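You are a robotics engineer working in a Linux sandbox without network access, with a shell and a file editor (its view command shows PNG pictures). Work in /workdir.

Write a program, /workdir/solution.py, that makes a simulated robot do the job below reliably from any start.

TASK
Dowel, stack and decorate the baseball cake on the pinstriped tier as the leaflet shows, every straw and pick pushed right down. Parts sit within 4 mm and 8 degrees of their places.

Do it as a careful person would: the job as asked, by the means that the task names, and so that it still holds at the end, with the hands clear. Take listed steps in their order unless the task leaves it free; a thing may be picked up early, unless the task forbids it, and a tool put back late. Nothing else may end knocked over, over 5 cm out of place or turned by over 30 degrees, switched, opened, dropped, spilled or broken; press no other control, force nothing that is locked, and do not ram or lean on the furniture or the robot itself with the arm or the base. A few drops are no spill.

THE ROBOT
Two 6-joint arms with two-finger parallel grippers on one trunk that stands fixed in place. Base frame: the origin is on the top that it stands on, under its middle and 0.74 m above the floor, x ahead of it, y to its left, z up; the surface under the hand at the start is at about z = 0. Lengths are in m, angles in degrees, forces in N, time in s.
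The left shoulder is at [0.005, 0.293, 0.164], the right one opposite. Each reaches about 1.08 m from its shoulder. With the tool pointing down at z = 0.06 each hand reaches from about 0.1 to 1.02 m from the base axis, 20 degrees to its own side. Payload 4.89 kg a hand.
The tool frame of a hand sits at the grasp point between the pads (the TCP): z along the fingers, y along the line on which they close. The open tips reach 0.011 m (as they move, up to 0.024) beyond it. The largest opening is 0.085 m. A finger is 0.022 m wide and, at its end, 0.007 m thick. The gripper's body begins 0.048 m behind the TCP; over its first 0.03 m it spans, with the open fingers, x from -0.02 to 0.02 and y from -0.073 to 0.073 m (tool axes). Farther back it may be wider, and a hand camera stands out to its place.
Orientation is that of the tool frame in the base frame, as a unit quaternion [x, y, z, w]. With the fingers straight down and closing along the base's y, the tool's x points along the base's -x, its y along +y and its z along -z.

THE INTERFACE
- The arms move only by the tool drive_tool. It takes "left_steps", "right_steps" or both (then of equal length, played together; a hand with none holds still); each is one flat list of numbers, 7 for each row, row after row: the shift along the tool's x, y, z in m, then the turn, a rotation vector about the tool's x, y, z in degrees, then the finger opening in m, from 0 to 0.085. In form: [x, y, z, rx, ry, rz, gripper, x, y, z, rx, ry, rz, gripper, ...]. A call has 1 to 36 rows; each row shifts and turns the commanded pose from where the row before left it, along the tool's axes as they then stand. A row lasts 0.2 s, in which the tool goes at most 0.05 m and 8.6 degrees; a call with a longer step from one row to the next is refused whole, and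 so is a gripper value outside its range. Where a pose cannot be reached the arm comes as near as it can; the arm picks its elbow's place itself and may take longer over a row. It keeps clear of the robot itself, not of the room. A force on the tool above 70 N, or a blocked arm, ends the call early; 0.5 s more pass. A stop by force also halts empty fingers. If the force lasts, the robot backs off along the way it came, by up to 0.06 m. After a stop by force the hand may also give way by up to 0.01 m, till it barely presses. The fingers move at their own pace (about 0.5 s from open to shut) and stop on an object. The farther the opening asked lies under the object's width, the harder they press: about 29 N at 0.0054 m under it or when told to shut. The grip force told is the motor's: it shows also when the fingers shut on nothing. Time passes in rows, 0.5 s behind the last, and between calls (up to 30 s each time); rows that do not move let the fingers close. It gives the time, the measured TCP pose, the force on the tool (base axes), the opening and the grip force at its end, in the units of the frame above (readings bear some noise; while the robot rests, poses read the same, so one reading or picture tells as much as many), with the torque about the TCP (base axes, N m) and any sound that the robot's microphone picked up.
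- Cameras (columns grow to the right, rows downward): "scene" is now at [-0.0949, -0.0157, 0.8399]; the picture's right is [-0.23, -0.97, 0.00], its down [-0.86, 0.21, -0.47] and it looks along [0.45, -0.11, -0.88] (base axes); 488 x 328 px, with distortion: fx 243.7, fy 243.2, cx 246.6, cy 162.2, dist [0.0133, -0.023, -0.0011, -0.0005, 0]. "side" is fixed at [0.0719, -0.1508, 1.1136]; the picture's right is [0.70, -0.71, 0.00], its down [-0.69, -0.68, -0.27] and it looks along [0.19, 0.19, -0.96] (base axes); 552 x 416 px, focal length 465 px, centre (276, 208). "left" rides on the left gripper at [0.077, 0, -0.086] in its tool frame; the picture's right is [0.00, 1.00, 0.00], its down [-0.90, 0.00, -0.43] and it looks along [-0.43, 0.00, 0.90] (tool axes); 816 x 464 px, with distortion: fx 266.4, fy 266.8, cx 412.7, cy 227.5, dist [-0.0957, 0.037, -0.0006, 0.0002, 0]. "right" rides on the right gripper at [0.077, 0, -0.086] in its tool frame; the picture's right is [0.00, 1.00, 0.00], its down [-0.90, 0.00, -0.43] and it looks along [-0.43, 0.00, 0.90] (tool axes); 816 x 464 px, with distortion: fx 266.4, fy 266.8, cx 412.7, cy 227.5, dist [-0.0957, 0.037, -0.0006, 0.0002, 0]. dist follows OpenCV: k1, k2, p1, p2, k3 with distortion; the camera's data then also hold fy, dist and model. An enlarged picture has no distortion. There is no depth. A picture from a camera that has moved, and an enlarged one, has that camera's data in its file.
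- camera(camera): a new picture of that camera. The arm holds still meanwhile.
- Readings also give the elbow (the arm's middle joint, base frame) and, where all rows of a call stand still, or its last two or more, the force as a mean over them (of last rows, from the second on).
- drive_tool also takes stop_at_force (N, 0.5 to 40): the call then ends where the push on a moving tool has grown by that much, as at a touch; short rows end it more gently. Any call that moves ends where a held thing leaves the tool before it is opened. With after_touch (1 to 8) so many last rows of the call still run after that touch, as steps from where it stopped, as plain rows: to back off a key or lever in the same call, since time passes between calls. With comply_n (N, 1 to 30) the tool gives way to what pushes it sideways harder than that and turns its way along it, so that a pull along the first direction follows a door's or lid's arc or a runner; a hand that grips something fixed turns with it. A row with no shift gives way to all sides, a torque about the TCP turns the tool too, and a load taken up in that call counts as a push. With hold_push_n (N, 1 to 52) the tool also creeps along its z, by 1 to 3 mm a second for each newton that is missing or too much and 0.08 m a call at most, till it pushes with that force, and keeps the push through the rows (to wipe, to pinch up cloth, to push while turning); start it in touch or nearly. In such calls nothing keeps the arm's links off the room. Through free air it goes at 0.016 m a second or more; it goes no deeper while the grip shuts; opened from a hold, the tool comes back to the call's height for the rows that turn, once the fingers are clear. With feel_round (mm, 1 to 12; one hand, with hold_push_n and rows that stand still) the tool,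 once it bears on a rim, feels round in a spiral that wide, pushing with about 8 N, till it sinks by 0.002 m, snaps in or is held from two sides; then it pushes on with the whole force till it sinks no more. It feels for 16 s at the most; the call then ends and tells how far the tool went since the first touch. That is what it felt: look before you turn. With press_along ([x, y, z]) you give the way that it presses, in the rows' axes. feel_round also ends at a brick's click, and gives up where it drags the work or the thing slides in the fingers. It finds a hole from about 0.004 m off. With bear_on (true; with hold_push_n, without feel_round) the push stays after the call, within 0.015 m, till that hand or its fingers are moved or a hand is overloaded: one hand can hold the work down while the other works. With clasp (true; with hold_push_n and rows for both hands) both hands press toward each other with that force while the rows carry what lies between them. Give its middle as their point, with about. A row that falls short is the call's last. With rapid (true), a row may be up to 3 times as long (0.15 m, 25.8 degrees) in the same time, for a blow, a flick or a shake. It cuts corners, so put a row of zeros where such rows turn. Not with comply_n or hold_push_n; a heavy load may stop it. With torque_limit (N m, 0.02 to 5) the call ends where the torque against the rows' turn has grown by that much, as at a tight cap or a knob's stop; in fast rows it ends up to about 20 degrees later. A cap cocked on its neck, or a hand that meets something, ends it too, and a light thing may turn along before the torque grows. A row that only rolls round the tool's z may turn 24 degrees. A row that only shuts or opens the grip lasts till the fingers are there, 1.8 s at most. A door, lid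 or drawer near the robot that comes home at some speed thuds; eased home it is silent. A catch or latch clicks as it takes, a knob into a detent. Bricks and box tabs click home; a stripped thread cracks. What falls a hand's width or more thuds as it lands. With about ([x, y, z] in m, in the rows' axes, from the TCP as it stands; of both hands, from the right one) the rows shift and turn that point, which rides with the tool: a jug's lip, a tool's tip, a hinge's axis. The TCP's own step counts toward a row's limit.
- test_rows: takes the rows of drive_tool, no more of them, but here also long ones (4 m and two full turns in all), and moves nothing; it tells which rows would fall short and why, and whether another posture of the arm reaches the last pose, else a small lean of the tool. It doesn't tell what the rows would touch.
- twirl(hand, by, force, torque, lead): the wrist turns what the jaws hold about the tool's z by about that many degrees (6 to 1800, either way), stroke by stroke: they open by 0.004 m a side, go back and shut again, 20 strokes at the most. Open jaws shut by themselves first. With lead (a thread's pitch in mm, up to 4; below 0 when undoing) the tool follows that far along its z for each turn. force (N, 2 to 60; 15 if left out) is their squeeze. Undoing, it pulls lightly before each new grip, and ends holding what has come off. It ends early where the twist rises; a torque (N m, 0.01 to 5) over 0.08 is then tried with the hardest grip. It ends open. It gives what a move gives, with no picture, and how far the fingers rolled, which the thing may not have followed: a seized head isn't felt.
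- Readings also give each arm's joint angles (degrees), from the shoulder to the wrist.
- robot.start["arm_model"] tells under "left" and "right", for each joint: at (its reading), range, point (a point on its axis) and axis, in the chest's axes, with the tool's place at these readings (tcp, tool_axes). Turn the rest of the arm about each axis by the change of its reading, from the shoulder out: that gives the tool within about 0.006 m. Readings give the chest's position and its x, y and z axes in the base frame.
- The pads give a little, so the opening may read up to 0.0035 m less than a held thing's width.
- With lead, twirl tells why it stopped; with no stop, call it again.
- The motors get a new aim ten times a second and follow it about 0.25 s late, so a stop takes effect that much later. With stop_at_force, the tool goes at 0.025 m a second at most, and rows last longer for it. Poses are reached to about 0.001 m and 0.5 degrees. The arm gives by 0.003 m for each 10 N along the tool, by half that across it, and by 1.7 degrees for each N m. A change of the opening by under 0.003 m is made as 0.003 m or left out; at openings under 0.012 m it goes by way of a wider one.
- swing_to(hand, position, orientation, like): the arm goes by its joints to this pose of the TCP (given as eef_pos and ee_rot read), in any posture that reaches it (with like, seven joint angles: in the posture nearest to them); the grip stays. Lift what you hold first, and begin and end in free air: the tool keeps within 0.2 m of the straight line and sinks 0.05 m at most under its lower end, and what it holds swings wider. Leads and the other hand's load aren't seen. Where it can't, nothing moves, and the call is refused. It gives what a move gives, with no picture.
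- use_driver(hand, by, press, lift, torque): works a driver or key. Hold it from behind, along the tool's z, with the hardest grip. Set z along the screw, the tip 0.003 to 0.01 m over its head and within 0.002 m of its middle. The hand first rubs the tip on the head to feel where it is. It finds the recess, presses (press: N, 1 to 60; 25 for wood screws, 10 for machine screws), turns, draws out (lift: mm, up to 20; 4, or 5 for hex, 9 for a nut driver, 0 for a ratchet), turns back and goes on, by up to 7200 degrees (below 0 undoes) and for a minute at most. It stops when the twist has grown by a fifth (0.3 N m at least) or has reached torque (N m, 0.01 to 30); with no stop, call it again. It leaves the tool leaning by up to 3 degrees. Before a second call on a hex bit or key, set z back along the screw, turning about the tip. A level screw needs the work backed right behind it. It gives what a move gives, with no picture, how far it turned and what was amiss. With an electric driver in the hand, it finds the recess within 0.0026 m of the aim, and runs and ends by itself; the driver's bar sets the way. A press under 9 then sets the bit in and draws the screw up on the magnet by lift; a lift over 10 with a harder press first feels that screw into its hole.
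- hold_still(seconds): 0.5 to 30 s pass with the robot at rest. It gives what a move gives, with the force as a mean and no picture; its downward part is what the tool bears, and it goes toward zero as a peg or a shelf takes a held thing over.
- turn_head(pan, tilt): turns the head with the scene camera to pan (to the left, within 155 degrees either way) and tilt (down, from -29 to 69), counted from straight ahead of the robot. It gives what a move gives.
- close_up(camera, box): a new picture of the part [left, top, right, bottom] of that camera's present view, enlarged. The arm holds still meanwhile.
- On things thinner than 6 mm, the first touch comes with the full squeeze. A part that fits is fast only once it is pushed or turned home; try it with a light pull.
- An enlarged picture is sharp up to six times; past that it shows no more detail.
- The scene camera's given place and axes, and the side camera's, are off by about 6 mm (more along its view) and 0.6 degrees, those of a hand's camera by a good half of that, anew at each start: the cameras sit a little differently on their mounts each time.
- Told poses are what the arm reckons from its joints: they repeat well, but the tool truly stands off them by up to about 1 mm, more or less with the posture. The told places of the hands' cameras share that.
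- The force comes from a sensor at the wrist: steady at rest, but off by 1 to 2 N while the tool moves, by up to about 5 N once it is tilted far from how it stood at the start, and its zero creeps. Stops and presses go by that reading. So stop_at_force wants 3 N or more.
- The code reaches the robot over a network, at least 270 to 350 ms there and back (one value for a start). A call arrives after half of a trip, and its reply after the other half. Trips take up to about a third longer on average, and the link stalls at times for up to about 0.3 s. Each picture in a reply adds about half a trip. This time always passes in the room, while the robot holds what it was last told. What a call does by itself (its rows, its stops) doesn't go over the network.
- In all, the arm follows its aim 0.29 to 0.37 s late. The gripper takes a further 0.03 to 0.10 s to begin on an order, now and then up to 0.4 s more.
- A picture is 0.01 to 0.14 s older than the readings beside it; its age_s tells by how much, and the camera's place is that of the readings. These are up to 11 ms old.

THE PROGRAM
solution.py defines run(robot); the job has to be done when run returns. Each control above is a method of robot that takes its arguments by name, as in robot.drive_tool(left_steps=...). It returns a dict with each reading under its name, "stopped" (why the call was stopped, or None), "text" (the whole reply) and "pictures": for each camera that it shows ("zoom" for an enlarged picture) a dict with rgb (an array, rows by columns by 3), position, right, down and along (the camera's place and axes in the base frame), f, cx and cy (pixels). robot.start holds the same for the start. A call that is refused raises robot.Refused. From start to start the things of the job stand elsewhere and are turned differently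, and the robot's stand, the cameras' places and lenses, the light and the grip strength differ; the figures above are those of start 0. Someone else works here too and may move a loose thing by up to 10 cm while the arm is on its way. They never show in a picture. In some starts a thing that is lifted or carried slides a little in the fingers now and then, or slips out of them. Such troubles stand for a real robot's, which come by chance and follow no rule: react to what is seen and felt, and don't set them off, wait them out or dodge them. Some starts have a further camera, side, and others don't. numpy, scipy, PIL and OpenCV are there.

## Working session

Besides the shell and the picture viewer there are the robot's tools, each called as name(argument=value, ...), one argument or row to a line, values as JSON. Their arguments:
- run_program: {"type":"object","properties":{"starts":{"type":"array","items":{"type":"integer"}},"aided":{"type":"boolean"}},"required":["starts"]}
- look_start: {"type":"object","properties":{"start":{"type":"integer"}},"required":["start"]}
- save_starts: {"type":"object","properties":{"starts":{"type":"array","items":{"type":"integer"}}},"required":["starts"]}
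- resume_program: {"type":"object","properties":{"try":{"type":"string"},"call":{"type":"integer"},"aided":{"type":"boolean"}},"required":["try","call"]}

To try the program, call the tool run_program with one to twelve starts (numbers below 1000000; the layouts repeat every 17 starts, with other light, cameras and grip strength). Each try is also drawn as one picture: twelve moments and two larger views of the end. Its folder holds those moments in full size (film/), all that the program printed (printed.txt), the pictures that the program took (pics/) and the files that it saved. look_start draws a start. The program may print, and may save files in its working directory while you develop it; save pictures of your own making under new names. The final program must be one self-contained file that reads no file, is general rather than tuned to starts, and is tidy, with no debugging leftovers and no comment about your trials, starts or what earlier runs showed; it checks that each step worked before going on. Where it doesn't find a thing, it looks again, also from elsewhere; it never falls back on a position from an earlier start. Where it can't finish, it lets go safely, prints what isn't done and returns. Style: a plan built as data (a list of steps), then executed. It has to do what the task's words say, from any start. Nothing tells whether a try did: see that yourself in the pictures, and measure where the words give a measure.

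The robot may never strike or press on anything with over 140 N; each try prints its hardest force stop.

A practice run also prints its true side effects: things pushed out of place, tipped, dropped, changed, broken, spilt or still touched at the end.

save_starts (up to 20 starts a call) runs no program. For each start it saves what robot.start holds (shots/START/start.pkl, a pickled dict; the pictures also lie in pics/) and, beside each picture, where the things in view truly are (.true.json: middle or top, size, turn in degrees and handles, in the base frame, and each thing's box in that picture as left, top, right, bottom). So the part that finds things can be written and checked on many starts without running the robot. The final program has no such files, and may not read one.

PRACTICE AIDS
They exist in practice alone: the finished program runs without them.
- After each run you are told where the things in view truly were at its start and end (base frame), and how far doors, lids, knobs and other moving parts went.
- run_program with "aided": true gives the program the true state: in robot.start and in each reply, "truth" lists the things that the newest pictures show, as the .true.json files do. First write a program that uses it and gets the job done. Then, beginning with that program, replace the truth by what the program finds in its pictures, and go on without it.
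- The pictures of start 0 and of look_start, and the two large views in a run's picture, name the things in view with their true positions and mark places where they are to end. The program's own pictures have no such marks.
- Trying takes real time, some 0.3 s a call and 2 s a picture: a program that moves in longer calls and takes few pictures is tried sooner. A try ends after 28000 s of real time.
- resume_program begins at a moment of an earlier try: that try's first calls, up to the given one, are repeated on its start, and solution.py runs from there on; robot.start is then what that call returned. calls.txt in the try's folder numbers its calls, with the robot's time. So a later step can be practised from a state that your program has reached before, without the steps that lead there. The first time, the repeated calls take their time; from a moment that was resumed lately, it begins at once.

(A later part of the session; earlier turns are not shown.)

run_program(
  starts=[97,98,99,100,101,102,103,104,105,106,107,108],
)

```text
start 97: the program ran to its end; ended at 2175 s after 964 calls; force stops 0; side effects: tier ball broken; picture: runs/079_start97/film.png
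truly, at the start (base frame, m): pinstriped tier middle [0.315, -0.431, 0.054], turned -94.0 degrees; grass tier middle [0.382, -0.194, 0.031], turned -95.0 degrees; baseball tier middle [0.424, -0.78, 0.039], turned 90.0 degrees; long dowel straw middle [0.163, -0.24, 0.067], turned 96.0 degrees; long dowel straw middle [0.199, -0.144, 0.067], turned 96.0 degrees; long dowel straw middle [0.203, -0.189, 0.067], turned 96.0 degrees; long dowel straw middle [0.208, -0.235, 0.067], turned 96.0 degrees; short dowel straw middle [0.148, -0.103, 0.049], turned 96.0 degrees; short dowel straw middle [0.153, -0.148, 0.049], turned 96.0 degrees; short dowel straw middle [0.158, -0.194, 0.049], turned 96.0 degrees; centre rod middle [0.194, -0.098, 0.099], turned 96.0 degrees; bat candle middle [0.113, -0.61, 0.063], turned 93.0 degrees; bat candle middle [0.116, -0.656, 0.063], turned 93.0 degrees; bat candle middle [0.119, -0.702, 0.063], turned 93.0 degrees; bat candle middle [0.122, -0.748, 0.063], turned 93.0 degrees; bat candle middle [0.162, -0.653, 0.063], turned 93.0 degrees
truly, at the end (base frame, m): pinstriped tier middle [0.332, -0.579, 0.054], turned -93.0 degrees; grass tier middle [0.332, -0.577, 0.138], turned -93.0 degrees; baseball tier middle [0.332, -0.581, 0.208], turned -89.0 degrees; long dowel straw middle [0.361, -0.611, 0.059], turned 33.0 degrees; long dowel straw middle [0.303, -0.547, 0.059], turned 30.0 degrees; long dowel straw middle [0.301, -0.608, 0.059], turned 41.0 degrees; long dowel straw middle [0.364, -0.551, 0.059], turned 59.0 degrees; short dowel straw middle [0.363, -0.578, 0.14], turned 76.0 degrees; short dowel straw middle [0.318, -0.549, 0.14], turned 53.0 degrees; short dowel straw middle [0.316, -0.603, 0.14], turned 19.0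 degrees; centre rod middle [0.332, -0.579, 0.106], turned 25.0 degrees; bat candle middle [0.247, -0.576, 0.128], turned -117.0 degrees; bat candle middle [0.257, -0.622, 0.128], turned -86.0 degrees; bat candle middle [0.291, -0.655, 0.128], turned -147.0 degrees; bat candle middle [0.298, -0.5, 0.128], turned 43.0 degrees; bat candle middle [0.261, -0.53, 0.128], turned 123.0 degrees
ball: the ball has slipped out
ball: the ball has slipped out
red pennant: the red pennant does not go into its hole
red pennant: the red pennant is not where it was
red pennant: the red pennant is not where it was
red pennant: the red pennant is not where it was
not done: red pennant

start 98: the program ran to its end; ended at 1046 s after 427 calls; force stops 0; side effects: none; picture: runs/079_start98/film.png
truly, at the start (base frame, m): pinstriped tier middle [0.266, -0.079, 0.054], turned -86.0 degrees; grass tier middle [0.386, 0.207, 0.031], turned -89.0 degrees; baseball tier middle [0.575, -0.311, 0.039], turned 59.0 degrees; long dowel straw middle [0.133, 0.124, 0.067], turned 69.0 degrees; long dowel straw middle [0.209, 0.193, 0.067], turned 69.0 degrees; long dowel straw middle [0.193, 0.15, 0.067], turned 69.0 degrees; long dowel straw middle [0.176, 0.108, 0.067], turned 69.0 degrees; short dowel straw middle [0.183, 0.253, 0.049], turned 69.0 degrees; short dowel straw middle [0.167, 0.21, 0.049], turned 69.0 degrees; short dowel straw middle [0.15, 0.167, 0.049], turned 69.0 degrees; centre rod middle [0.226, 0.236, 0.099], turned 69.0 degrees; bat candle middle [0.243, -0.295, 0.063], turned 104.0 degrees; bat candle middle [0.254, -0.339, 0.063], turned 104.0 degrees; bat candle middle [0.266, -0.384, 0.063], turned 104.0 degrees; bat candle middle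 [0.277, -0.429, 0.063], turned 104.0 degrees; bat candle middle [0.299, -0.328, 0.063], turned 104.0 degrees
truly, at the end (base frame, m): pinstriped tier middle [0.265, -0.079, 0.054], turned -85.0 degrees; grass tier middle [0.266, -0.08, 0.138], turned -84.0 degrees; baseball tier middle [0.265, -0.079, 0.208], turned -86.0 degrees; long dowel straw middle [0.293, -0.046, 0.059], turned 76.0 degrees; long dowel straw middle [0.233, -0.051, 0.059], turned 33.0 degrees; long dowel straw middle [0.237, -0.112, 0.059], turned 41.0 degrees; long dowel straw middle [0.298, -0.107, 0.059], turned 55.0 degrees; short dowel straw middle [0.297, -0.077, 0.14], turned 34.0 degrees; short dowel straw middle [0.248, -0.055, 0.14], turned 8.0 degrees; short dowel straw middle [0.254, -0.109, 0.14], turned 73.0 degrees; centre rod middle [0.265, -0.08, 0.106], turned 33.0 degrees; bat candle middle [0.234, -0.159, 0.128], turned 144.0 degrees; bat candle middle [0.196, -0.13, 0.128], turned 104.0 degrees; bat candle middle [0.179, -0.086, 0.128], turned 113.0 degrees; bat candle middle [0.189, -0.039, 0.128], turned -126.0 degrees; bat candle middle [0.221, -0.005, 0.128], turned 104.0 degrees
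done

start 99: the program ran to its end; ended at 1066 s after 423 calls; force stops 0; side effects: none; picture: runs/079_start99/film.png
truly, at the start (base frame, m): pinstriped tier middle [0.365, -0.132, 0.054], turned -88.0 degrees; grass tier middle [0.433, 0.105, 0.031], turned -91.0 degrees; baseball tier middle [0.535, -0.433, 0.039], turned -11.0 degrees; long dowel straw middle [0.217, 0.068, 0.067], turned 84.0 degrees; long dowel straw middle [0.272, 0.155, 0.067], turned 84.0 degrees; long dowel straw middle [0.267, 0.109, 0.067], turned 84.0 degrees; long dowel straw middle [0.263, 0.063, 0.067], turned 84.0 degrees; short dowel straw middle [0.231, 0.205, 0.049], turned 84.0 degrees; short dowel straw middle [0.226, 0.159, 0.049], turned 84.0 degrees; short dowel straw middle [0.222, 0.113, 0.049], turned 84.0 degrees; centre rod middle [0.276, 0.201, 0.099], turned 84.0 degrees; bat candle middle [0.222, -0.362, 0.063], turned 80.0 degrees; bat candle middle [0.214, -0.407, 0.063], turned 80.0 degrees; bat candle middle [0.206, -0.453, 0.063], turned 80.0 degrees; bat candle middle [0.198, -0.498, 0.063], turned 80.0 degrees; bat candle middle [0.26, -0.415, 0.063], turned 80.0 degrees
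truly, at the end (base frame, m): pinstriped tier middle [0.365, -0.131, 0.054], turned -88.0 degrees; grass tier middle [0.365, -0.131, 0.138], turned -88.0 degrees; baseball tier middle [0.366, -0.13, 0.208], turned -89.0 degrees; long dowel straw middle [0.396, -0.161, 0.059], turned 84.0 degrees; long dowel straw middle [0.334, -0.102, 0.059], turned 57.0 degrees; long dowel straw middle [0.336, -0.163, 0.059], turned 67.0 degrees; long dowel straw middle [0.394, -0.1, 0.059], turned 81.0 degrees; short dowel straw middle [0.396, -0.13, 0.14], turned 119.0 degrees; short dowel straw middle [0.349, -0.104, 0.14], turned 107.0 degrees; short dowel straw middle [0.351, -0.158, 0.14], turned 57.0 degrees; centre rod middle [0.366, -0.131, 0.106], turned 47.0 degrees; bat candle middle [0.291, -0.089, 0.128], turned -160.0 degrees; bat candle middle [0.295, -0.181, 0.128], turned -89.0 degrees; bat candle middle [0.28, -0.135, 0.128], turned -140.0 degrees; bat candle middle [0.33, -0.21, 0.128], turned -10.0 degrees; bat candle middle [0.325, -0.055, 0.128], turned 109.0 degrees
done

start 100: the program ran to its end; ended at 1021 s after 422 calls; force stops 0; side effects: none; picture: runs/079_start100/film.png
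truly, at the start (base frame, m): pinstriped tier middle [0.384, -0.128, 0.054], turned -94.0 degrees; grass tier middle [0.404, 0.168, 0.031], turned -86.0 degrees; baseball tier middle [0.518, -0.33, 0.039], turned 94.0 degrees; long dowel straw middle [0.16, 0.064, 0.067], turned 85.0 degrees; long dowel straw middle [0.214, 0.152, 0.067], turned 85.0 degrees; long dowel straw middle [0.21, 0.106, 0.067], turned 85.0 degrees; long dowel straw middle [0.206, 0.061, 0.067], turned 85.0 degrees; short dowel straw middle [0.172, 0.202, 0.049], turned 85.0 degrees; short dowel straw middle [0.168, 0.156, 0.049], turned 85.0 degrees; short dowel straw middle [0.164, 0.11, 0.049], turned 85.0 degrees; centre rod middle [0.217, 0.198, 0.099], turned 85.0 degrees; bat candle middle [0.264, -0.359, 0.063], turned 62.0 degrees; bat candle middle [0.242, -0.4, 0.063], turned 62.0 degrees; bat candle middle [0.22, -0.44, 0.063], turned 62.0 degrees; bat candle middle [0.198, -0.481, 0.063], turned 62.0 degrees; bat candle middle [0.282, -0.422, 0.063], turned 62.0 degrees
truly, at the end (base frame, m): pinstriped tier middle [0.384, -0.128, 0.054], turned -94.0 degrees; grass tier middle [0.383, -0.128, 0.138], turned -93.0 degrees; baseball tier middle [0.384, -0.129, 0.208], turned -94.0 degrees; long dowel straw middle [0.412, -0.161, 0.059], turned 98.0 degrees; long dowel straw middle [0.356, -0.096, 0.059], turned 74.0 degrees; long dowel straw middle [0.351, -0.157, 0.059], turned 75.0 degrees; long dowel straw middle [0.416, -0.101, 0.059], turned 86.0 degrees; short dowel straw middle [0.414, -0.129, 0.14], turned 115.0 degrees; short dowel straw middle [0.369, -0.1, 0.14], turned 76.0 degrees; short dowel straw middle [0.366, -0.154, 0.14], turned 98.0 degrees; centre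 rod middle [0.384, -0.128, 0.106], turned 68.0 degrees; bat candle middle [0.34, -0.202, 0.128], turned -48.0 degrees; bat candle middle [0.314, -0.078, 0.128], turned 172.0 degrees; bat candle middle [0.308, -0.168, 0.128], turned -168.0 degrees; bat candle middle [0.298, -0.122, 0.128], turned -88.0 degrees; bat candle middle [0.352, -0.048, 0.128], turned 101.0 degrees
done

start 101: the program ran to its end; ended at 1074 s after 420 calls; force stops 0; side effects: none; picture: runs/079_start101/film.png
truly, at the start (base frame, m): pinstriped tier middle [0.34, -0.032, 0.054], turned -90.0 degrees; grass tier middle [0.435, 0.193, 0.031], turned -85.0 degrees; baseball tier middle [0.588, -0.235, 0.039], turned -64.0 degrees; long dowel straw middle [0.182, 0.147, 0.067], turned 86.0 degrees; long dowel straw middle [0.234, 0.235, 0.067], turned 86.0 degrees; long dowel straw middle [0.231, 0.189, 0.067], turned 86.0 degrees; long dowel straw middle [0.228, 0.143, 0.067], turned 86.0 degrees; short dowel straw middle [0.192, 0.284, 0.049], turned 86.0 degrees; short dowel straw middle [0.189, 0.238, 0.049], turned 86.0 degrees; short dowel straw middle [0.185, 0.192, 0.049], turned 86.0 degrees; centre rod middle [0.238, 0.281, 0.099], turned 86.0 degrees; bat candle middle [0.214, -0.277, 0.063], turned 116.0 degrees; bat candle middle [0.235, -0.318, 0.063], turned 116.0 degrees; bat candle middle [0.255, -0.359, 0.063], turned 116.0 degrees; bat candle middle [0.276, -0.4, 0.063], turned 116.0 degrees; bat candle middle [0.276, -0.297, 0.063], turned 116.0 degrees
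truly, at the end (base frame, m): pinstriped tier middle [0.339, -0.032, 0.054], turned -90.0 degrees; grass tier middle [0.34, -0.032, 0.138], turned -89.0 degrees; baseball tier middle [0.34, -0.032, 0.208], turned -91.0 degrees; long dowel straw middle [0.369, -0.062, 0.059], turned 82.0 degrees; long dowel straw middle [0.309, -0.002, 0.059], turned 56.0 degrees; long dowel straw middle [0.309, -0.062, 0.059], turned 72.0 degrees; long dowel straw middle [0.369, -0.002, 0.059], turned 90.0 degrees; short dowel straw middle [0.371, -0.031, 0.14], turned -32.0 degrees; short dowel straw middle [0.324, -0.006, 0.14], turned 110.0 degrees; short dowel straw middle [0.325, -0.06, 0.14], turned 58.0 degrees; centre rod middle [0.339, -0.032, 0.106], turned 47.0 degrees; bat candle middle [0.266, 0.013, 0.128], turned -173.0 degrees; bat candle middle [0.253, -0.032, 0.128], turned -154.0 degrees; bat candle middle [0.266, -0.078, 0.128], turned -174.0 degrees; bat candle middle [0.301, -0.11, 0.128], turned 165.0 degrees; bat candle middle [0.301, 0.045, 0.128], turned 117.0 degrees
done

start 102: the program ran to its end; ended at 1011 s after 414 calls; force stops 0; side effects: none; picture: runs/079_start102/film.png
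truly, at the start (base frame, m): pinstriped tier middle [0.359, -0.081, 0.054], turned -88.0 degrees; grass tier middle [0.398, 0.171, 0.031], turned -90.0 degrees; baseball tier middle [0.427, -0.385, 0.039], turned -58.0 degrees; long dowel straw middle [0.157, 0.104, 0.067], turned 93.0 degrees; long dowel straw middle [0.197, 0.199, 0.067], turned 93.0 degrees; long dowel straw middle [0.2, 0.153, 0.067], turned 93.0 degrees; long dowel straw middle [0.203, 0.107, 0.067], turned 93.0 degrees; short dowel straw middle [0.148, 0.242, 0.049], turned 93.0 degrees; short dowel straw middle [0.151, 0.196, 0.049], turned 93.0 degrees; short dowel straw middle [0.154, 0.15, 0.049], turned 93.0 degrees; centre rod middle [0.194, 0.245, 0.099], turned 93.0 degrees; bat candle middle [0.159, -0.284, 0.063], turned 118.0 degrees; bat candle middle [0.181, -0.325, 0.063], turned 118.0 degrees; bat candle middle [0.202, -0.365, 0.063], turned 118.0 degrees; bat candle middle [0.224, -0.406, 0.063], turned 118.0 degrees; bat candle middle [0.221, -0.303, 0.063], turned 118.0 degrees
truly, at the end (base frame, m): pinstriped tier middle [0.359, -0.081, 0.054], turned -88.0 degrees; grass tier middle [0.357, -0.082, 0.138], turned -88.0 degrees; baseball tier middle [0.359, -0.081, 0.208], turned -89.0 degrees; long dowel straw middle [0.39, -0.111, 0.059], turned 91.0 degrees; long dowel straw middle [0.328, -0.052, 0.059], turned 72.0 degrees; long dowel straw middle [0.329, -0.112, 0.059], turned 80.0 degrees; long dowel straw middle [0.388, -0.05, 0.059], turned 91.0 degrees; short dowel straw middle [0.389, -0.081, 0.14], turned 70.0 degrees; short dowel straw middle [0.341, -0.056, 0.14], turned 132.0 degrees; short dowel straw middle [0.342, -0.109, 0.14], turned 103.0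 degrees; centre rod middle [0.358, -0.081, 0.106], turned 65.0 degrees; bat candle middle [0.323, -0.16, 0.128], turned 178.0 degrees; bat candle middle [0.289, -0.128, 0.128], turned -83.0 degrees; bat candle middle [0.273, -0.084, 0.128], turned -43.0 degrees; bat candle middle [0.285, -0.04, 0.128], turned -133.0 degrees; bat candle middle [0.319, -0.005, 0.128], turned 107.0 degrees
done

start 103: the program ran to its end; ended at 1013 s after 415 calls; force stops 0; side effects: none; picture: runs/079_start103/film.png
truly, at the start (base frame, m): pinstriped tier middle [0.329, -0.012, 0.054], turned -91.0 degrees; grass tier middle [0.416, 0.222, 0.031], turned -84.0 degrees; baseball tier middle [0.577, -0.231, 0.039], turned -160.0 degrees; long dowel straw middle [0.234, 0.173, 0.067], turned 93.0 degrees; long dowel straw middle [0.276, 0.267, 0.067], turned 93.0 degrees; long dowel straw middle [0.278, 0.221, 0.067], turned 93.0 degrees; long dowel straw middle [0.28, 0.175, 0.067], turned 93.0 degrees; short dowel straw middle [0.228, 0.311, 0.049], turned 93.0 degrees; short dowel straw middle [0.23, 0.265, 0.049], turned 93.0 degrees; short dowel straw middle [0.232, 0.219, 0.049], turned 93.0 degrees; centre rod middle [0.274, 0.313, 0.099], turned 93.0 degrees; bat candle middle [0.266, -0.213, 0.063], turned 61.0 degrees; bat candle middle [0.244, -0.253, 0.063], turned 61.0 degrees; bat candle middle [0.221, -0.294, 0.063], turned 61.0 degrees; bat candle middle [0.199, -0.334, 0.063], turned 61.0 degrees; bat candle middle [0.284, -0.275, 0.063], turned 61.0 degrees
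truly, at the end (base frame, m): pinstriped tier middle [0.328, -0.012, 0.054], turned -91.0 degrees; grass tier middle [0.33, -0.012, 0.138], turned -91.0 degrees; baseball tier middle [0.33, -0.01, 0.208], turned -92.0 degrees; long dowel straw middle [0.358, -0.044, 0.059], turned 78.0 degrees; long dowel straw middle [0.298, 0.02, 0.059], turned 55.0 degrees; long dowel straw middle [0.298, -0.041, 0.059], turned 63.0 degrees; long dowel straw middle [0.359, 0.018, 0.059], turned 83.0 degrees; short dowel straw middle [0.361, -0.013, 0.14], turned 37.0 degrees; short dowel straw middle [0.315, 0.015, 0.14], turned 98.0 degrees; short dowel straw middle [0.314, -0.038, 0.14], turned 65.0 degrees; centre rod middle [0.329, -0.011, 0.106], turned 59.0 degrees; bat candle middle [0.291, 0.066, 0.128], turned 141.0 degrees; bat candle middle [0.256, 0.034, 0.128], turned 169.0 degrees; bat candle middle [0.255, -0.056, 0.128], turned 3.0 degrees; bat candle middle [0.242, -0.01, 0.128], turned 111.0 degrees; bat candle middle [0.289, -0.088, 0.128], turned 61.0 degrees
done

start 104: the program ran to its end; ended at 1191 s after 463 calls; force stops 0; side effects: none; picture: runs/079_start104/film.png
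truly, at the start (base frame, m): pinstriped tier middle [0.353, -0.121, 0.054], turned -93.0 degrees; grass tier middle [0.44, 0.161, 0.031], turned -83.0 degrees; baseball tier middle [0.45, -0.379, 0.039], turned 57.0 degrees; long dowel straw middle [0.27, 0.053, 0.067], turned 94.0 degrees; long dowel straw middle [0.309, 0.148, 0.067], turned 94.0 degrees; long dowel straw middle [0.312, 0.102, 0.067], turned 94.0 degrees; long dowel straw middle [0.316, 0.056, 0.067], turned 94.0 degrees; short dowel straw middle [0.261, 0.191, 0.049], turned 94.0 degrees; short dowel straw middle [0.264, 0.145, 0.049], turned 94.0 degrees; short dowel straw middle [0.267, 0.099, 0.049], turned 94.0 degrees; centre rod middle [0.306, 0.194, 0.099], turned 94.0 degrees; bat candle middle [0.209, -0.34, 0.063], turned 106.0 degrees; bat candle middle [0.222, -0.384, 0.063], turned 106.0 degrees; bat candle middle [0.235, -0.428, 0.063], turned 106.0 degrees; bat candle middle [0.247, -0.473, 0.063], turned 106.0 degrees; bat candle middle [0.266, -0.371, 0.063], turned 106.0 degrees
truly, at the end (base frame, m): pinstriped tier middle [0.353, -0.12, 0.054], turned -94.0 degrees; grass tier middle [0.352, -0.122, 0.138], turned -93.0 degrees; baseball tier middle [0.354, -0.121, 0.208], turned -94.0 degrees; long dowel straw middle [0.381, -0.152, 0.059], turned 90.0 degrees; long dowel straw middle [0.324, -0.088, 0.059], turned 79.0 degrees; long dowel straw middle [0.321, -0.149, 0.059], turned 77.0 degrees; long dowel straw middle [0.385, -0.093, 0.059], turned 84.0 degrees; short dowel straw middle [0.384, -0.124, 0.14], turned 122.0 degrees; short dowel straw middle [0.338, -0.094, 0.14], turned 123.0 degrees; short dowel straw middle [0.335, -0.148, 0.14], turned 69.0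 degrees; centre rod middle [0.353, -0.121, 0.106], turned 56.0 degrees; bat candle middle [0.277, -0.162, 0.128], turned 96.0 degrees; bat candle middle [0.268, -0.116, 0.128], turned -134.0 degrees; bat candle middle [0.285, -0.07, 0.128], turned 167.0 degrees; bat candle middle [0.31, -0.195, 0.128], turned -5.0 degrees; bat candle middle [0.319, -0.041, 0.128], turned 105.0 degrees
done

start 105: the program ran to its end; ended at 1279 s after 489 calls; force stops 0; side effects: none; picture: runs/079_start105/film.png
truly, at the start (base frame, m): pinstriped tier middle [0.362, -0.035, 0.054], turned -91.0 degrees; grass tier middle [0.345, 0.266, 0.031], turned -91.0 degrees; baseball tier middle [0.373, -0.254, 0.039], turned 93.0 degrees; long dowel straw middle [0.151, 0.171, 0.067], turned 80.0 degrees; long dowel straw middle [0.212, 0.254, 0.067], turned 80.0 degrees; long dowel straw middle [0.204, 0.208, 0.067], turned 80.0 degrees; long dowel straw middle [0.196, 0.163, 0.067], turned 80.0 degrees; short dowel straw middle [0.175, 0.307, 0.049], turned 80.0 degrees; short dowel straw middle [0.167, 0.262, 0.049], turned 80.0 degrees; short dowel straw middle [0.159, 0.216, 0.049], turned 80.0 degrees; centre rod middle [0.22, 0.299, 0.099], turned 80.0 degrees; bat candle middle [0.177, -0.244, 0.063], turned 102.0 degrees; bat candle middle [0.186, -0.289, 0.063], turned 102.0 degrees; bat candle middle [0.196, -0.334, 0.063], turned 102.0 degrees; bat candle middle [0.205, -0.379, 0.063], turned 102.0 degrees; bat candle middle [0.231, -0.28, 0.063], turned 102.0 degrees
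truly, at the end (base frame, m): pinstriped tier middle [0.362, -0.035, 0.054], turned -91.0 degrees; grass tier middle [0.362, -0.033, 0.138], turned -94.0 degrees; baseball tier middle [0.362, -0.032, 0.208], turned -92.0 degrees; long dowel straw middle [0.391, -0.066, 0.059], turned 84.0 degrees; long dowel straw middle [0.332, -0.004, 0.059], turned 56.0 degrees; long dowel straw middle [0.331, -0.064, 0.059], turned 52.0 degrees; long dowel straw middle [0.393, -0.006, 0.059], turned 76.0 degrees; short dowel straw middle [0.393, -0.035, 0.14], turned 46.0 degrees; short dowel straw middle [0.349, -0.005, 0.14], turned 64.0 degrees; short dowel straw middle [0.345, -0.059, 0.14], turned 61.0 degrees; centre rod middle [0.362, -0.034, 0.106], turned 23.0 degrees; bat candle middle [0.323, -0.111, 0.128], turned 171.0 degrees; bat candle middle [0.29, 0.012, 0.128], turned -7.0 degrees; bat candle middle [0.288, -0.079, 0.128], turned -179.0 degrees; bat candle middle [0.276, -0.033, 0.128], turned -60.0 degrees; bat candle middle [0.325, 0.043, 0.128], turned 110.0 degrees
short straw 1: the short straw is not seen to be home
ball: the ball has slipped out
done

start 106: the program ran to its end; ended at 1142 s after 427 calls; force stops 0; side effects: none; picture: runs/079_start106/film.png
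truly, at the start (base frame, m): pinstriped tier middle [0.315, -0.429, 0.054], turned -94.0 degrees; grass tier middle [0.431, -0.18, 0.031], turned -86.0 degrees; baseball tier middle [0.369, -0.666, 0.039], turned -27.0 degrees; long dowel straw middle [0.26, -0.231, 0.067], turned 90.0 degrees; long dowel straw middle [0.306, -0.139, 0.067], turned 90.0 degrees; long dowel straw middle [0.306, -0.185, 0.067], turned 90.0 degrees; long dowel straw middle [0.306, -0.231, 0.067], turned 90.0 degrees; short dowel straw middle [0.26, -0.093, 0.049], turned 90.0 degrees; short dowel straw middle [0.26, -0.139, 0.049], turned 90.0 degrees; short dowel straw middle [0.26, -0.185, 0.049], turned 90.0 degrees; centre rod middle [0.306, -0.093, 0.099], turned 90.0 degrees; bat candle middle [0.189, -0.653, 0.063], turned 86.0 degrees; bat candle middle [0.185, -0.698, 0.063], turned 86.0 degrees; pennant middle [0.237, -0.628, 0.072], turned 86.0 degrees; pennant middle [0.222, -0.822, 0.072], turned -94.0 degrees; star topper middle [0.227, -0.748, 0.061], turned -94.0 degrees
truly, at the end (base frame, m): pinstriped tier middle [0.39, -0.476, 0.054], turned -94.0 degrees; grass tier middle [0.389, -0.476, 0.138], turned -94.0 degrees; baseball tier middle [0.39, -0.475, 0.208], turned -97.0 degrees; long dowel straw middle [0.418, -0.508, 0.059], turned 32.0 degrees; long dowel straw middle [0.362, -0.444, 0.059], turned 30.0 degrees; long dowel straw middle [0.357, -0.504, 0.059], turned 30.0 degrees; long dowel straw middle [0.422, -0.448, 0.059], turned 41.0 degrees; short dowel straw middle [0.419, -0.478, 0.14], turned 79.0 degrees; short dowel straw middle [0.375, -0.447, 0.14], turned 52.0 degrees; short dowel straw middle [0.371, -0.501, 0.14], turned 27.0 degrees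; centre rod middle [0.389, -0.476, 0.106], turned 25.0 degrees; bat candle middle [0.304, -0.472, 0.128], turned -155.0 degrees; bat candle middle [0.314, -0.516, 0.128], turned 95.0 degrees; bat candle middle [0.347, -0.551, 0.128], turned -144.0 degrees; bat candle middle [0.358, -0.396, 0.128], turned 35.0 degrees; bat candle middle [0.32, -0.425, 0.128], turned 136.0 degrees
done

start 107: the program ran to its end; ended at 1285 s after 527 calls; force stops 0; side effects: none; picture: runs/079_start107/film.png
truly, at the start (base frame, m): pinstriped tier middle [0.298, -0.067, 0.054], turned -92.0 degrees; grass tier middle [0.399, 0.203, 0.031], turned -91.0 degrees; baseball tier middle [0.404, -0.3, 0.039], turned -174.0 degrees; long dowel straw middle [0.219, 0.12, 0.067], turned 97.0 degrees; long dowel straw middle [0.254, 0.217, 0.067], turned 97.0 degrees; long dowel straw middle [0.259, 0.171, 0.067], turned 97.0 degrees; long dowel straw middle [0.264, 0.125, 0.067], turned 97.0 degrees; short dowel straw middle [0.203, 0.257, 0.049], turned 97.0 degrees; short dowel straw middle [0.208, 0.211, 0.049], turned 97.0 degrees; short dowel straw middle [0.213, 0.166, 0.049], turned 97.0 degrees; centre rod middle [0.248, 0.262, 0.099], turned 97.0 degrees; bat candle middle [0.153, -0.308, 0.063], turned 115.0 degrees; bat candle middle [0.173, -0.35, 0.063], turned 115.0 degrees; bat candle middle [0.192, -0.391, 0.063], turned 115.0 degrees; bat candle middle [0.212, -0.433, 0.063], turned 115.0 degrees; bat candle middle [0.214, -0.33, 0.063], turned 115.0 degrees
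truly, at the end (base frame, m): pinstriped tier middle [0.297, -0.066, 0.054], turned -92.0 degrees; grass tier middle [0.298, -0.066, 0.138], turned -91.0 degrees; baseball tier middle [0.299, -0.066, 0.208], turned -92.0 degrees; long dowel straw middle [0.327, -0.097, 0.059], turned 89.0 degrees; long dowel straw middle [0.267, -0.036, 0.059], turned 75.0 degrees; long dowel straw middle [0.266, -0.096, 0.059], turned 62.0 degrees; long dowel straw middle [0.328, -0.038, 0.059], turned 78.0 degrees; short dowel straw middle [0.33, -0.067, 0.14], turned 55.0 degrees; short dowel straw middle [0.283, -0.038, 0.14], turned 112.0 degrees; short dowel straw middle [0.282, -0.092, 0.14], turned 63.0 degrees; centre rod middle [0.297, -0.066, 0.106], turned 64.0 degrees; bat candle middle [0.226, -0.019, 0.128], turned -170.0 degrees; bat candle middle [0.211, -0.064, 0.128], turned -135.0 degrees; bat candle middle [0.223, -0.11, 0.128], turned -110.0 degrees; bat candle middle [0.257, -0.143, 0.128], turned -6.0 degrees; bat candle middle [0.263, 0.011, 0.128], turned 106.0 degrees
ball: the ball has slipped out
the ball cannot be made out
done

start 108: the program ran to its end; ended at 1053 s after 418 calls; force stops 0; side effects: none; picture: runs/079_start108/film.png
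truly, at the start (base frame, m): pinstriped tier middle [0.354, -0.025, 0.054], turned 89.0 degrees; grass tier middle [0.418, 0.243, 0.031], turned -73.0 degrees; baseball tier middle [0.49, -0.252, 0.039], turned 164.0 degrees; long dowel straw middle [0.207, 0.169, 0.067], turned 78.0 degrees; long dowel straw middle [0.271, 0.249, 0.067], turned 78.0 degrees; long dowel straw middle [0.261, 0.204, 0.067], turned 78.0 degrees; long dowel straw middle [0.251, 0.159, 0.067], turned 78.0 degrees; short dowel straw middle [0.236, 0.304, 0.049], turned 78.0 degrees; short dowel straw middle [0.226, 0.259, 0.049], turned 78.0 degrees; short dowel straw middle [0.216, 0.214, 0.049], turned 78.0 degrees; centre rod middle [0.281, 0.294, 0.099], turned 78.0 degrees; bat candle middle [0.161, -0.271, 0.063], turned 113.0 degrees; bat candle middle [0.179, -0.313, 0.063], turned 113.0 degrees; bat candle middle [0.197, -0.355, 0.063], turned 113.0 degrees; bat candle middle [0.215, -0.398, 0.063], turned 113.0 degrees; bat candle middle [0.221, -0.295, 0.063], turned 113.0 degrees
truly, at the end (base frame, m): pinstriped tier middle [0.354, -0.025, 0.054], turned 89.0 degrees; grass tier middle [0.355, -0.025, 0.138], turned -32.0 degrees; baseball tier middle [0.353, -0.026, 0.208], turned 86.0 degrees; long dowel straw middle [0.324, 0.007, 0.059], turned 71.0 degrees; long dowel straw middle [0.384, -0.056, 0.059], turned 52.0 degrees; long dowel straw middle [0.385, 0.004, 0.059], turned 55.0 degrees; long dowel straw middle [0.323, -0.055, 0.059], turned 54.0 degrees; short dowel straw middle [0.371, 0.002, 0.14], turned 70.0 degrees; short dowel straw middle [0.323, -0.024, 0.14], turned 42.0 degrees; short dowel straw middle [0.369, -0.051, 0.14], turned 54.0 degrees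; centre rod middle [0.354, -0.025, 0.106], turned 36.0 degrees; bat candle middle [0.393, 0.052, 0.128], turned 144.0 degrees; bat candle middle [0.426, -0.072, 0.128], turned 173.0 degrees; bat candle middle [0.44, -0.026, 0.128], turned 143.0 degrees; bat candle middle [0.426, 0.02, 0.128], turned 143.0 degrees; bat candle middle [0.391, -0.103, 0.128], turned -76.0 degrees
done
```

```bash
cd /workdir; ls runs | tail -15; wc -l runs/079_start97/log.txt; cat runs/079_start97/printed.txt | tail -60
```

```text
077_start95
077_start96
078_start86
079_start100
079_start101
079_start102
079_start103
079_start104
079_start105
079_start106
079_start107
079_start108
079_start97
079_start98
079_start99
522 runs/079_start97/log.txt
ball: the ball has slipped out
ball: the ball has slipped out
red pennant: the red pennant does not go into its hole
red pennant: the red pennant is not where it was
red pennant: the red pennant is not where it was
red pennant: the red pennant is not where it was
not done: red pennant
```

```bash
cd /workdir; cat runs/079_start97/log.txt | cut -c1-220 | tail -220
```

```text
1334 tip -0.01 [-5.2  0.1] 3.5
1342 entry 3 [-0.2 -0.8 -3.6]
1347 bare [1.86 2.21 2.25]
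1350 tip -0.02 [-5.8 -0.5] 3.0
1353 tip 0.21 [ 1.3 -5. ] -0.9
1356 tip -0.04 [-5.  -0.2] 2.5
1359 tip 0.26 [ 3.3 -2.3] -0.7
1362 tip 0.27 [ 3.8 -1.3] 4.9
1365 tip 0.22 [-1.5 -4.8] -0.9
1369 tip -0.02 [-5.2  0. ] 3.6
1376 entry 3 [ 0.1  0.2 -3.9]
1380 bare [1.73 2.14 2.23]
1384 tip -0.01 [-5.4 -0. ] 3.5
1387 tip 0.17 [ 0.8 -5.4] -0.9
1390 tip -0.02 [-5.4 -0.3] 3.4
1393 tip 0.27 [ 3.9 -1.9] -1.1
1396 tip 0.27 [ 4.2 -1.2] 4.8
1399 tip 0.14 [-1.  -5.4] -0.6
1403 tip -0.03 [-5.  -0.1] 2.9
1410 entry 3 [ 0.2  0.2 -4.4]
1415 bare [1.55 2.14 2.23]
1418 tip -0.01 [-5.8 -0.2] 3.4
1421 tip 0.13 [ 0.8 -5. ] -1.1
1424 tip -0.02 [-5.2  0. ] 3.5
1427 tip -0.02 [-5.6 -0.1] 1.3
1430 tip 0.27 [ 4.3 -0.8] 4.9
1433 tip 0.22 [-0.7 -4.8] -0.8
1437 tip -0.03 [-5.2 -0.4] 3.6
1444 entry 3 [ 0.3 -0.6 -5.5]
1447 home 6.7 True
1450 home 10.2 True
1468 sounded -0.00972020413772888
1472 bare [1.68 2.14 2.22]
1476 tip -0.01 [-5.8 -0.4] 3.6
1478 tip 0.16 [ 0.5 -4.9] -0.7
1482 tip -0.02 [-5.4 -0.4] 2.5
1485 tip -0.01 [-5.4  0.1] 0.5
1488 tip -0.01 [ 4.3 -7.6] -0.4
1491 tip 0.17 [-0.7 -4.8] -0.4
1495 tip -0.03 [-5.4 -0.3] 3.2
1502 entry 3 [-0.5  0.4 -1.7]
1506 bare [1.77 2.11 2.23]
1509 tip -0.02 [-5.8 -0.1] 3.2
1512 tip 0.2 [ 0.9 -4. ] -0.7
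1515 tip -0.02 [-5.2 -0.2] 4.0
1518 tip -0.02 [-5.2  0. ] 1.7
1521 tip 0.26 [ 3.9 -0.9] 4.6
1524 tip 0.32 [3.6 0.1] 4.6
1528 tip -0.03 [-5.  -0.4] 2.8
1535 entry 3 [-0.3  0.3 -2.5]
1540 bare [1.98 2.15 2.26]
1543 tip -0.01 [-5.4 -0.2] 4.1
1546 tip 0.27 [ 1.7 -4.4] -0.7
1549 tip -0.02 [-5.4  0. ] 3.2
1552 tip -0.0 [-5.6 -0.1] 0.6
1554 tip 0.27 [ 3.5 -2.2] 4.8
1558 tip 0.22 [-0.1 -4.9] -1.0
1562 tip -0.03 [-5. -0.] 2.9
1569 entry 3 [-0.2 -0.4 -5.1]
1587 hole 0.82 [3.3 3.1] 0.48
1591 bare [0.9  1.09 1.15]
1594 tip -0.02 [-6.  -0.6] 2.4
1597 tip 0.11 [ 3.1 -5. ] -0.8
1600 tip -0.01 [-5.8 -0.7] 3.6
1603 tip 0.0 [-5.8 -0.5] -0.0
1606 tip 0.24 [ 2.2 -1.7] 4.6
1609 tip 0.3 [-0.5 -4.9] -0.8
1613 tip -0.0 [-5.6 -0.3] 2.9
1621 entry 3 [ 0.  -0.4 -4.7]
1626 bare [0.93 1.09 1.2 ]
1629 tip -0.03 [-5.8 -0.3] 2.6
1631 tip 0.06 [ 4.1 -4.8] -0.9
1635 tip -0.04 [-6.  -0.3] 3.8
1637 tip 0.0 [-6.  0.] 0.9
1641 tip 0.25 [ 2.  -1.3] 4.6
1644 tip 0.08 [ 1.4 -5.7] -1.1
1648 tip -0.01 [-5.6 -0.4] 2.9
1655 entry 3 [-0.3 -0.7 -5. ]
1659 bare [0.97 1.15 1.2 ]
1663 tip -0.02 [-5.8 -0.3] 3.4
1666 tip -0.02 [-6.  -0.4] 2.6
1669 tip -0.02 [-5.8 -0.6] 3.4
1672 tip 0.0 [-6.  -0.4] 0.5
1675 tip 0.22 [ 1.9 -2.5] 4.6
1678 tip 0.27 [ 0.5 -4.7] -0.6
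1682 tip -0.01 [-5.4 -0.4] 2.4
1689 entry 3 [-0.2 -0.  -5.3]
1693 home 6.4 True
1695 home 7.6 True
1713 sounded -0.00756515485269605
1717 bare [0.89 1.12 1.19]
1720 tip -0.01 [-6.  -0.5] 4.0
1723 tip 0.27 [ 2.2 -0.5] 3.3
1726 tip -0.03 [-5.6 -0.5] 3.4
1729 tip -0.01 [-6.  -0.1] 1.6
1732 tip 0.3 [ 2.6 -1.2] 4.5
1735 tip 0.26 [ 0.1 -4.7] -0.8
1739 tip -0.03 [-5.6 -0.7] 3.0
1746 entry 3 [-0.4 -0.3 -1.5]
1750 bare [0.94 1.08 1.19]
1753 tip 0.26 [ 2.1 -1.8] 3.1
1756 tip 0.11 [ 5.7 -4.3] -0.8
1759 tip -0.02 [-5.6 -0.5] 2.4
1762 tip -0.0 [-5.8 -0.4] 0.4
1765 tip 0.2 [ 2.  -2.5] 4.6
1768 tip 0.12 [ 1.  -4.8] -0.5
1772 tip 0.27 [ 2.9 -1.1] 1.2
1778 entry 3 [ 1.5 -0.2 -2. ]
1783 bare [0.95 1.1  1.18]
1786 tip -0.04 [-6.  -0.3] 3.5
1789 tip 0.03 [ 5.6 -4.6] -0.8
1792 tip -0.02 [-5.8 -0.5] 4.1
1795 tip -0.02 [-6.  -0.2] 0.6
1798 tip 0.25 [ 2.2 -1.3] 4.6
1801 tip 0.12 [ 1.  -5.3] -1.1
1805 tip -0.02 [-5.6 -0.5] 2.8
1812 entry 3 [-0.2 -0.4 -2.3]
1816 bare [0.92 1.11 1.22]
1820 tip -0.05 [-6.  -0.4] 3.5
1823 tip 0.06 [ 5.7 -4.3] -1.2
1826 tip -0.03 [-5.8 -0.4] 4.0
1829 tip -0.01 [-6.  -0.1] 0.1
1832 tip 0.23 [ 1.7 -2.5] 4.6
1835 tip 0.04 [ 3.3 -4.7] -1.0
1839 tip -0.02 [-5.4 -0.3] 3.0
1845 entry 3 [ 0.  -0.7 -2.6]
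1850 bare [0.95 1.13 1.19]
1853 tip -0.04 [-6.  -0.4] 3.2
1856 tip -0.07 [-6.  -0.5] 4.0
1859 tip -0.02 [-5.6 -0.4] 2.4
1862 tip -0.01 [-5.8 -0.5] 0.0
1865 tip 0.09 [-1.  -5.4] 2.2
1869 tip 0.25 [1.8 0.1] 4.5
1872 tip 0.24 [ 2.7 -0.8] 1.8
1879 entry 3 [-0.8 -0.1 -3. ]
1884 bare [0.98 1.07 1.18]
1887 tip 0.26 [ 2.4 -0.7] 4.3
1890 tip -0.05 [-6.  -0.4] 2.6
1893 tip -0.01 [-5.6 -0.3] 3.4
1896 tip 0.29 [ 2.  -0.8] -0.6
1899 tip 0.26 [ 2.6 -1.5] 4.7
1902 tip 0.04 [ 3.7 -5.3] -0.6
1906 tip -0.01 [-5.6 -0.3] 3.7
1913 entry 3 [-0.   0.4 -3.1]
1918 bare [0.92 1.13 1.18]
1921 tip -0.03 [-6.  -0.3] 3.2
1924 tip -0.01 [-6.  -0.6] 3.2
1927 tip -0.01 [-6.  -0.5] 3.0
1930 tip -0.0 [-5.8 -0.2] 0.8
1933 tip 0.25 [ 1.9 -2.2] 4.6
1936 tip 0.06 [ 4.8 -5.2] -0.6
1940 tip -0.02 [-5.2 -0.5] 2.3
1946 entry 3 [-0.3  0.  -3. ]
1951 bare [0.94 1.12 1.23]
1954 tip -0.04 [-6.  -0.6] 3.4
1957 tip -0.02 [-6.  -0.2] 3.2
1961 tip -0.03 [-6.  -0.4] 3.4
1964 tip -0.02 [-6.  -0.3] 0.2
1967 tip 0.24 [ 2.3 -2.1] 4.7
1970 tip 0.26 [2.2 0. ] 4.6
1974 tip -0.01 [-5.6 -0.3] 2.5
1981 entry 3 [-0.5 -0.7 -3.3]
1986 bare [0.9  1.13 1.16]
1989 tip -0.03 [-6.  -0.6] 3.5
1992 tip -0.03 [-6.  -0.3] 3.6
1995 tip -0.0 [-6.  -0.4] 2.6
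1998 tip -0.01 [-6.  -0.4] 1.2
2001 tip 0.27 [ 2.2 -1.5] 4.6
2004 tip 0.0 [ 5.3 -4.2] -0.3
2008 tip -0.02 [-5.6 -0.5] 2.6
2015 entry 3 [-0.1  0.4 -3.8]
2017 TROUBLE the red pennant does not go into its hole 
2017 == red pennant
2029 measure rack 0.97 [4. 2.]
2029 unclear {'red pennant'}
2032 measure base 0.97 [0. 0.]
2032 stance right 2.2 0
2039 pre red pennant 0.07 0.0 [-5.4  0.7]
2039 TROUBLE the red pennant is not where it was 
2039 == red pennant
2045 measure rack 0.97 [0. 0.]
2045 unclear {'red pennant'}
2048 measure base 0.98 [ 0. -2.]
2048 stance right 2.2 0
2055 pre red pennant 0.07 0.0 [-4.9  0.5]
2055 TROUBLE the red pennant is not where it was 
2055 == red pennant
2061 measure rack 0.98 [0. 0.]
2061 unclear {'red pennant'}
2065 measure base 0.98 [ 0. -2.]
2065 stance right 2.2 0
2071 pre red pennant 0.07 0.0 [-5.4 -0.4]
2071 TROUBLE the red pennant is not where it was 
2071 == yellow pennant
2071 stance right 0.5 0
2078 pre yellow pennant 0.49 1.0 [ 0.8 -4.3]
2086 grip 0 0.006 0.3
2089 grip 0.0004 0.006 0.0
2092 grip 0.0004 0.006 0.1
2094 grip 0.0008 0.0056 5.7
2101 hole 1.05 [ 0.1 -0.1] 0.55
2104 bare [1.36 1.58 1.64]
2107 tip 1.08 [-0.2 -0.3] 0.6
2115 entry 3 [-0.4  0.3 -7.8]
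2121 home 23.1 True
2124 stands 0.57 1.0 [-0.5 -6.1]
2124 true  [ 0.3822 -0.6487  0.107 ]
2124 == star
2124 stance right 0.2 0
2129 pre star 0.75 1.0 [0.  0.4]
2136 grip 0 0.008 0.5
2139 grip 0.0004 0.0084 0.1
2142 grip 0.0004 0.0076 3.6
2148 hole 0.76 [-0.6 -0.8] 0.05
2151 tip 0.42 [1.8 2.1] 0.4
2154 tip 1.0 [0.4 0.3] 0.6
2162 entry 3 [-0.4  0.3 -7.7]
2167 home 22.2 True
2170 stands 0.94 1.0 [ 0.2 -0.3]
2170 true  [ 0.3327 -0.5781  0.247 ]
```

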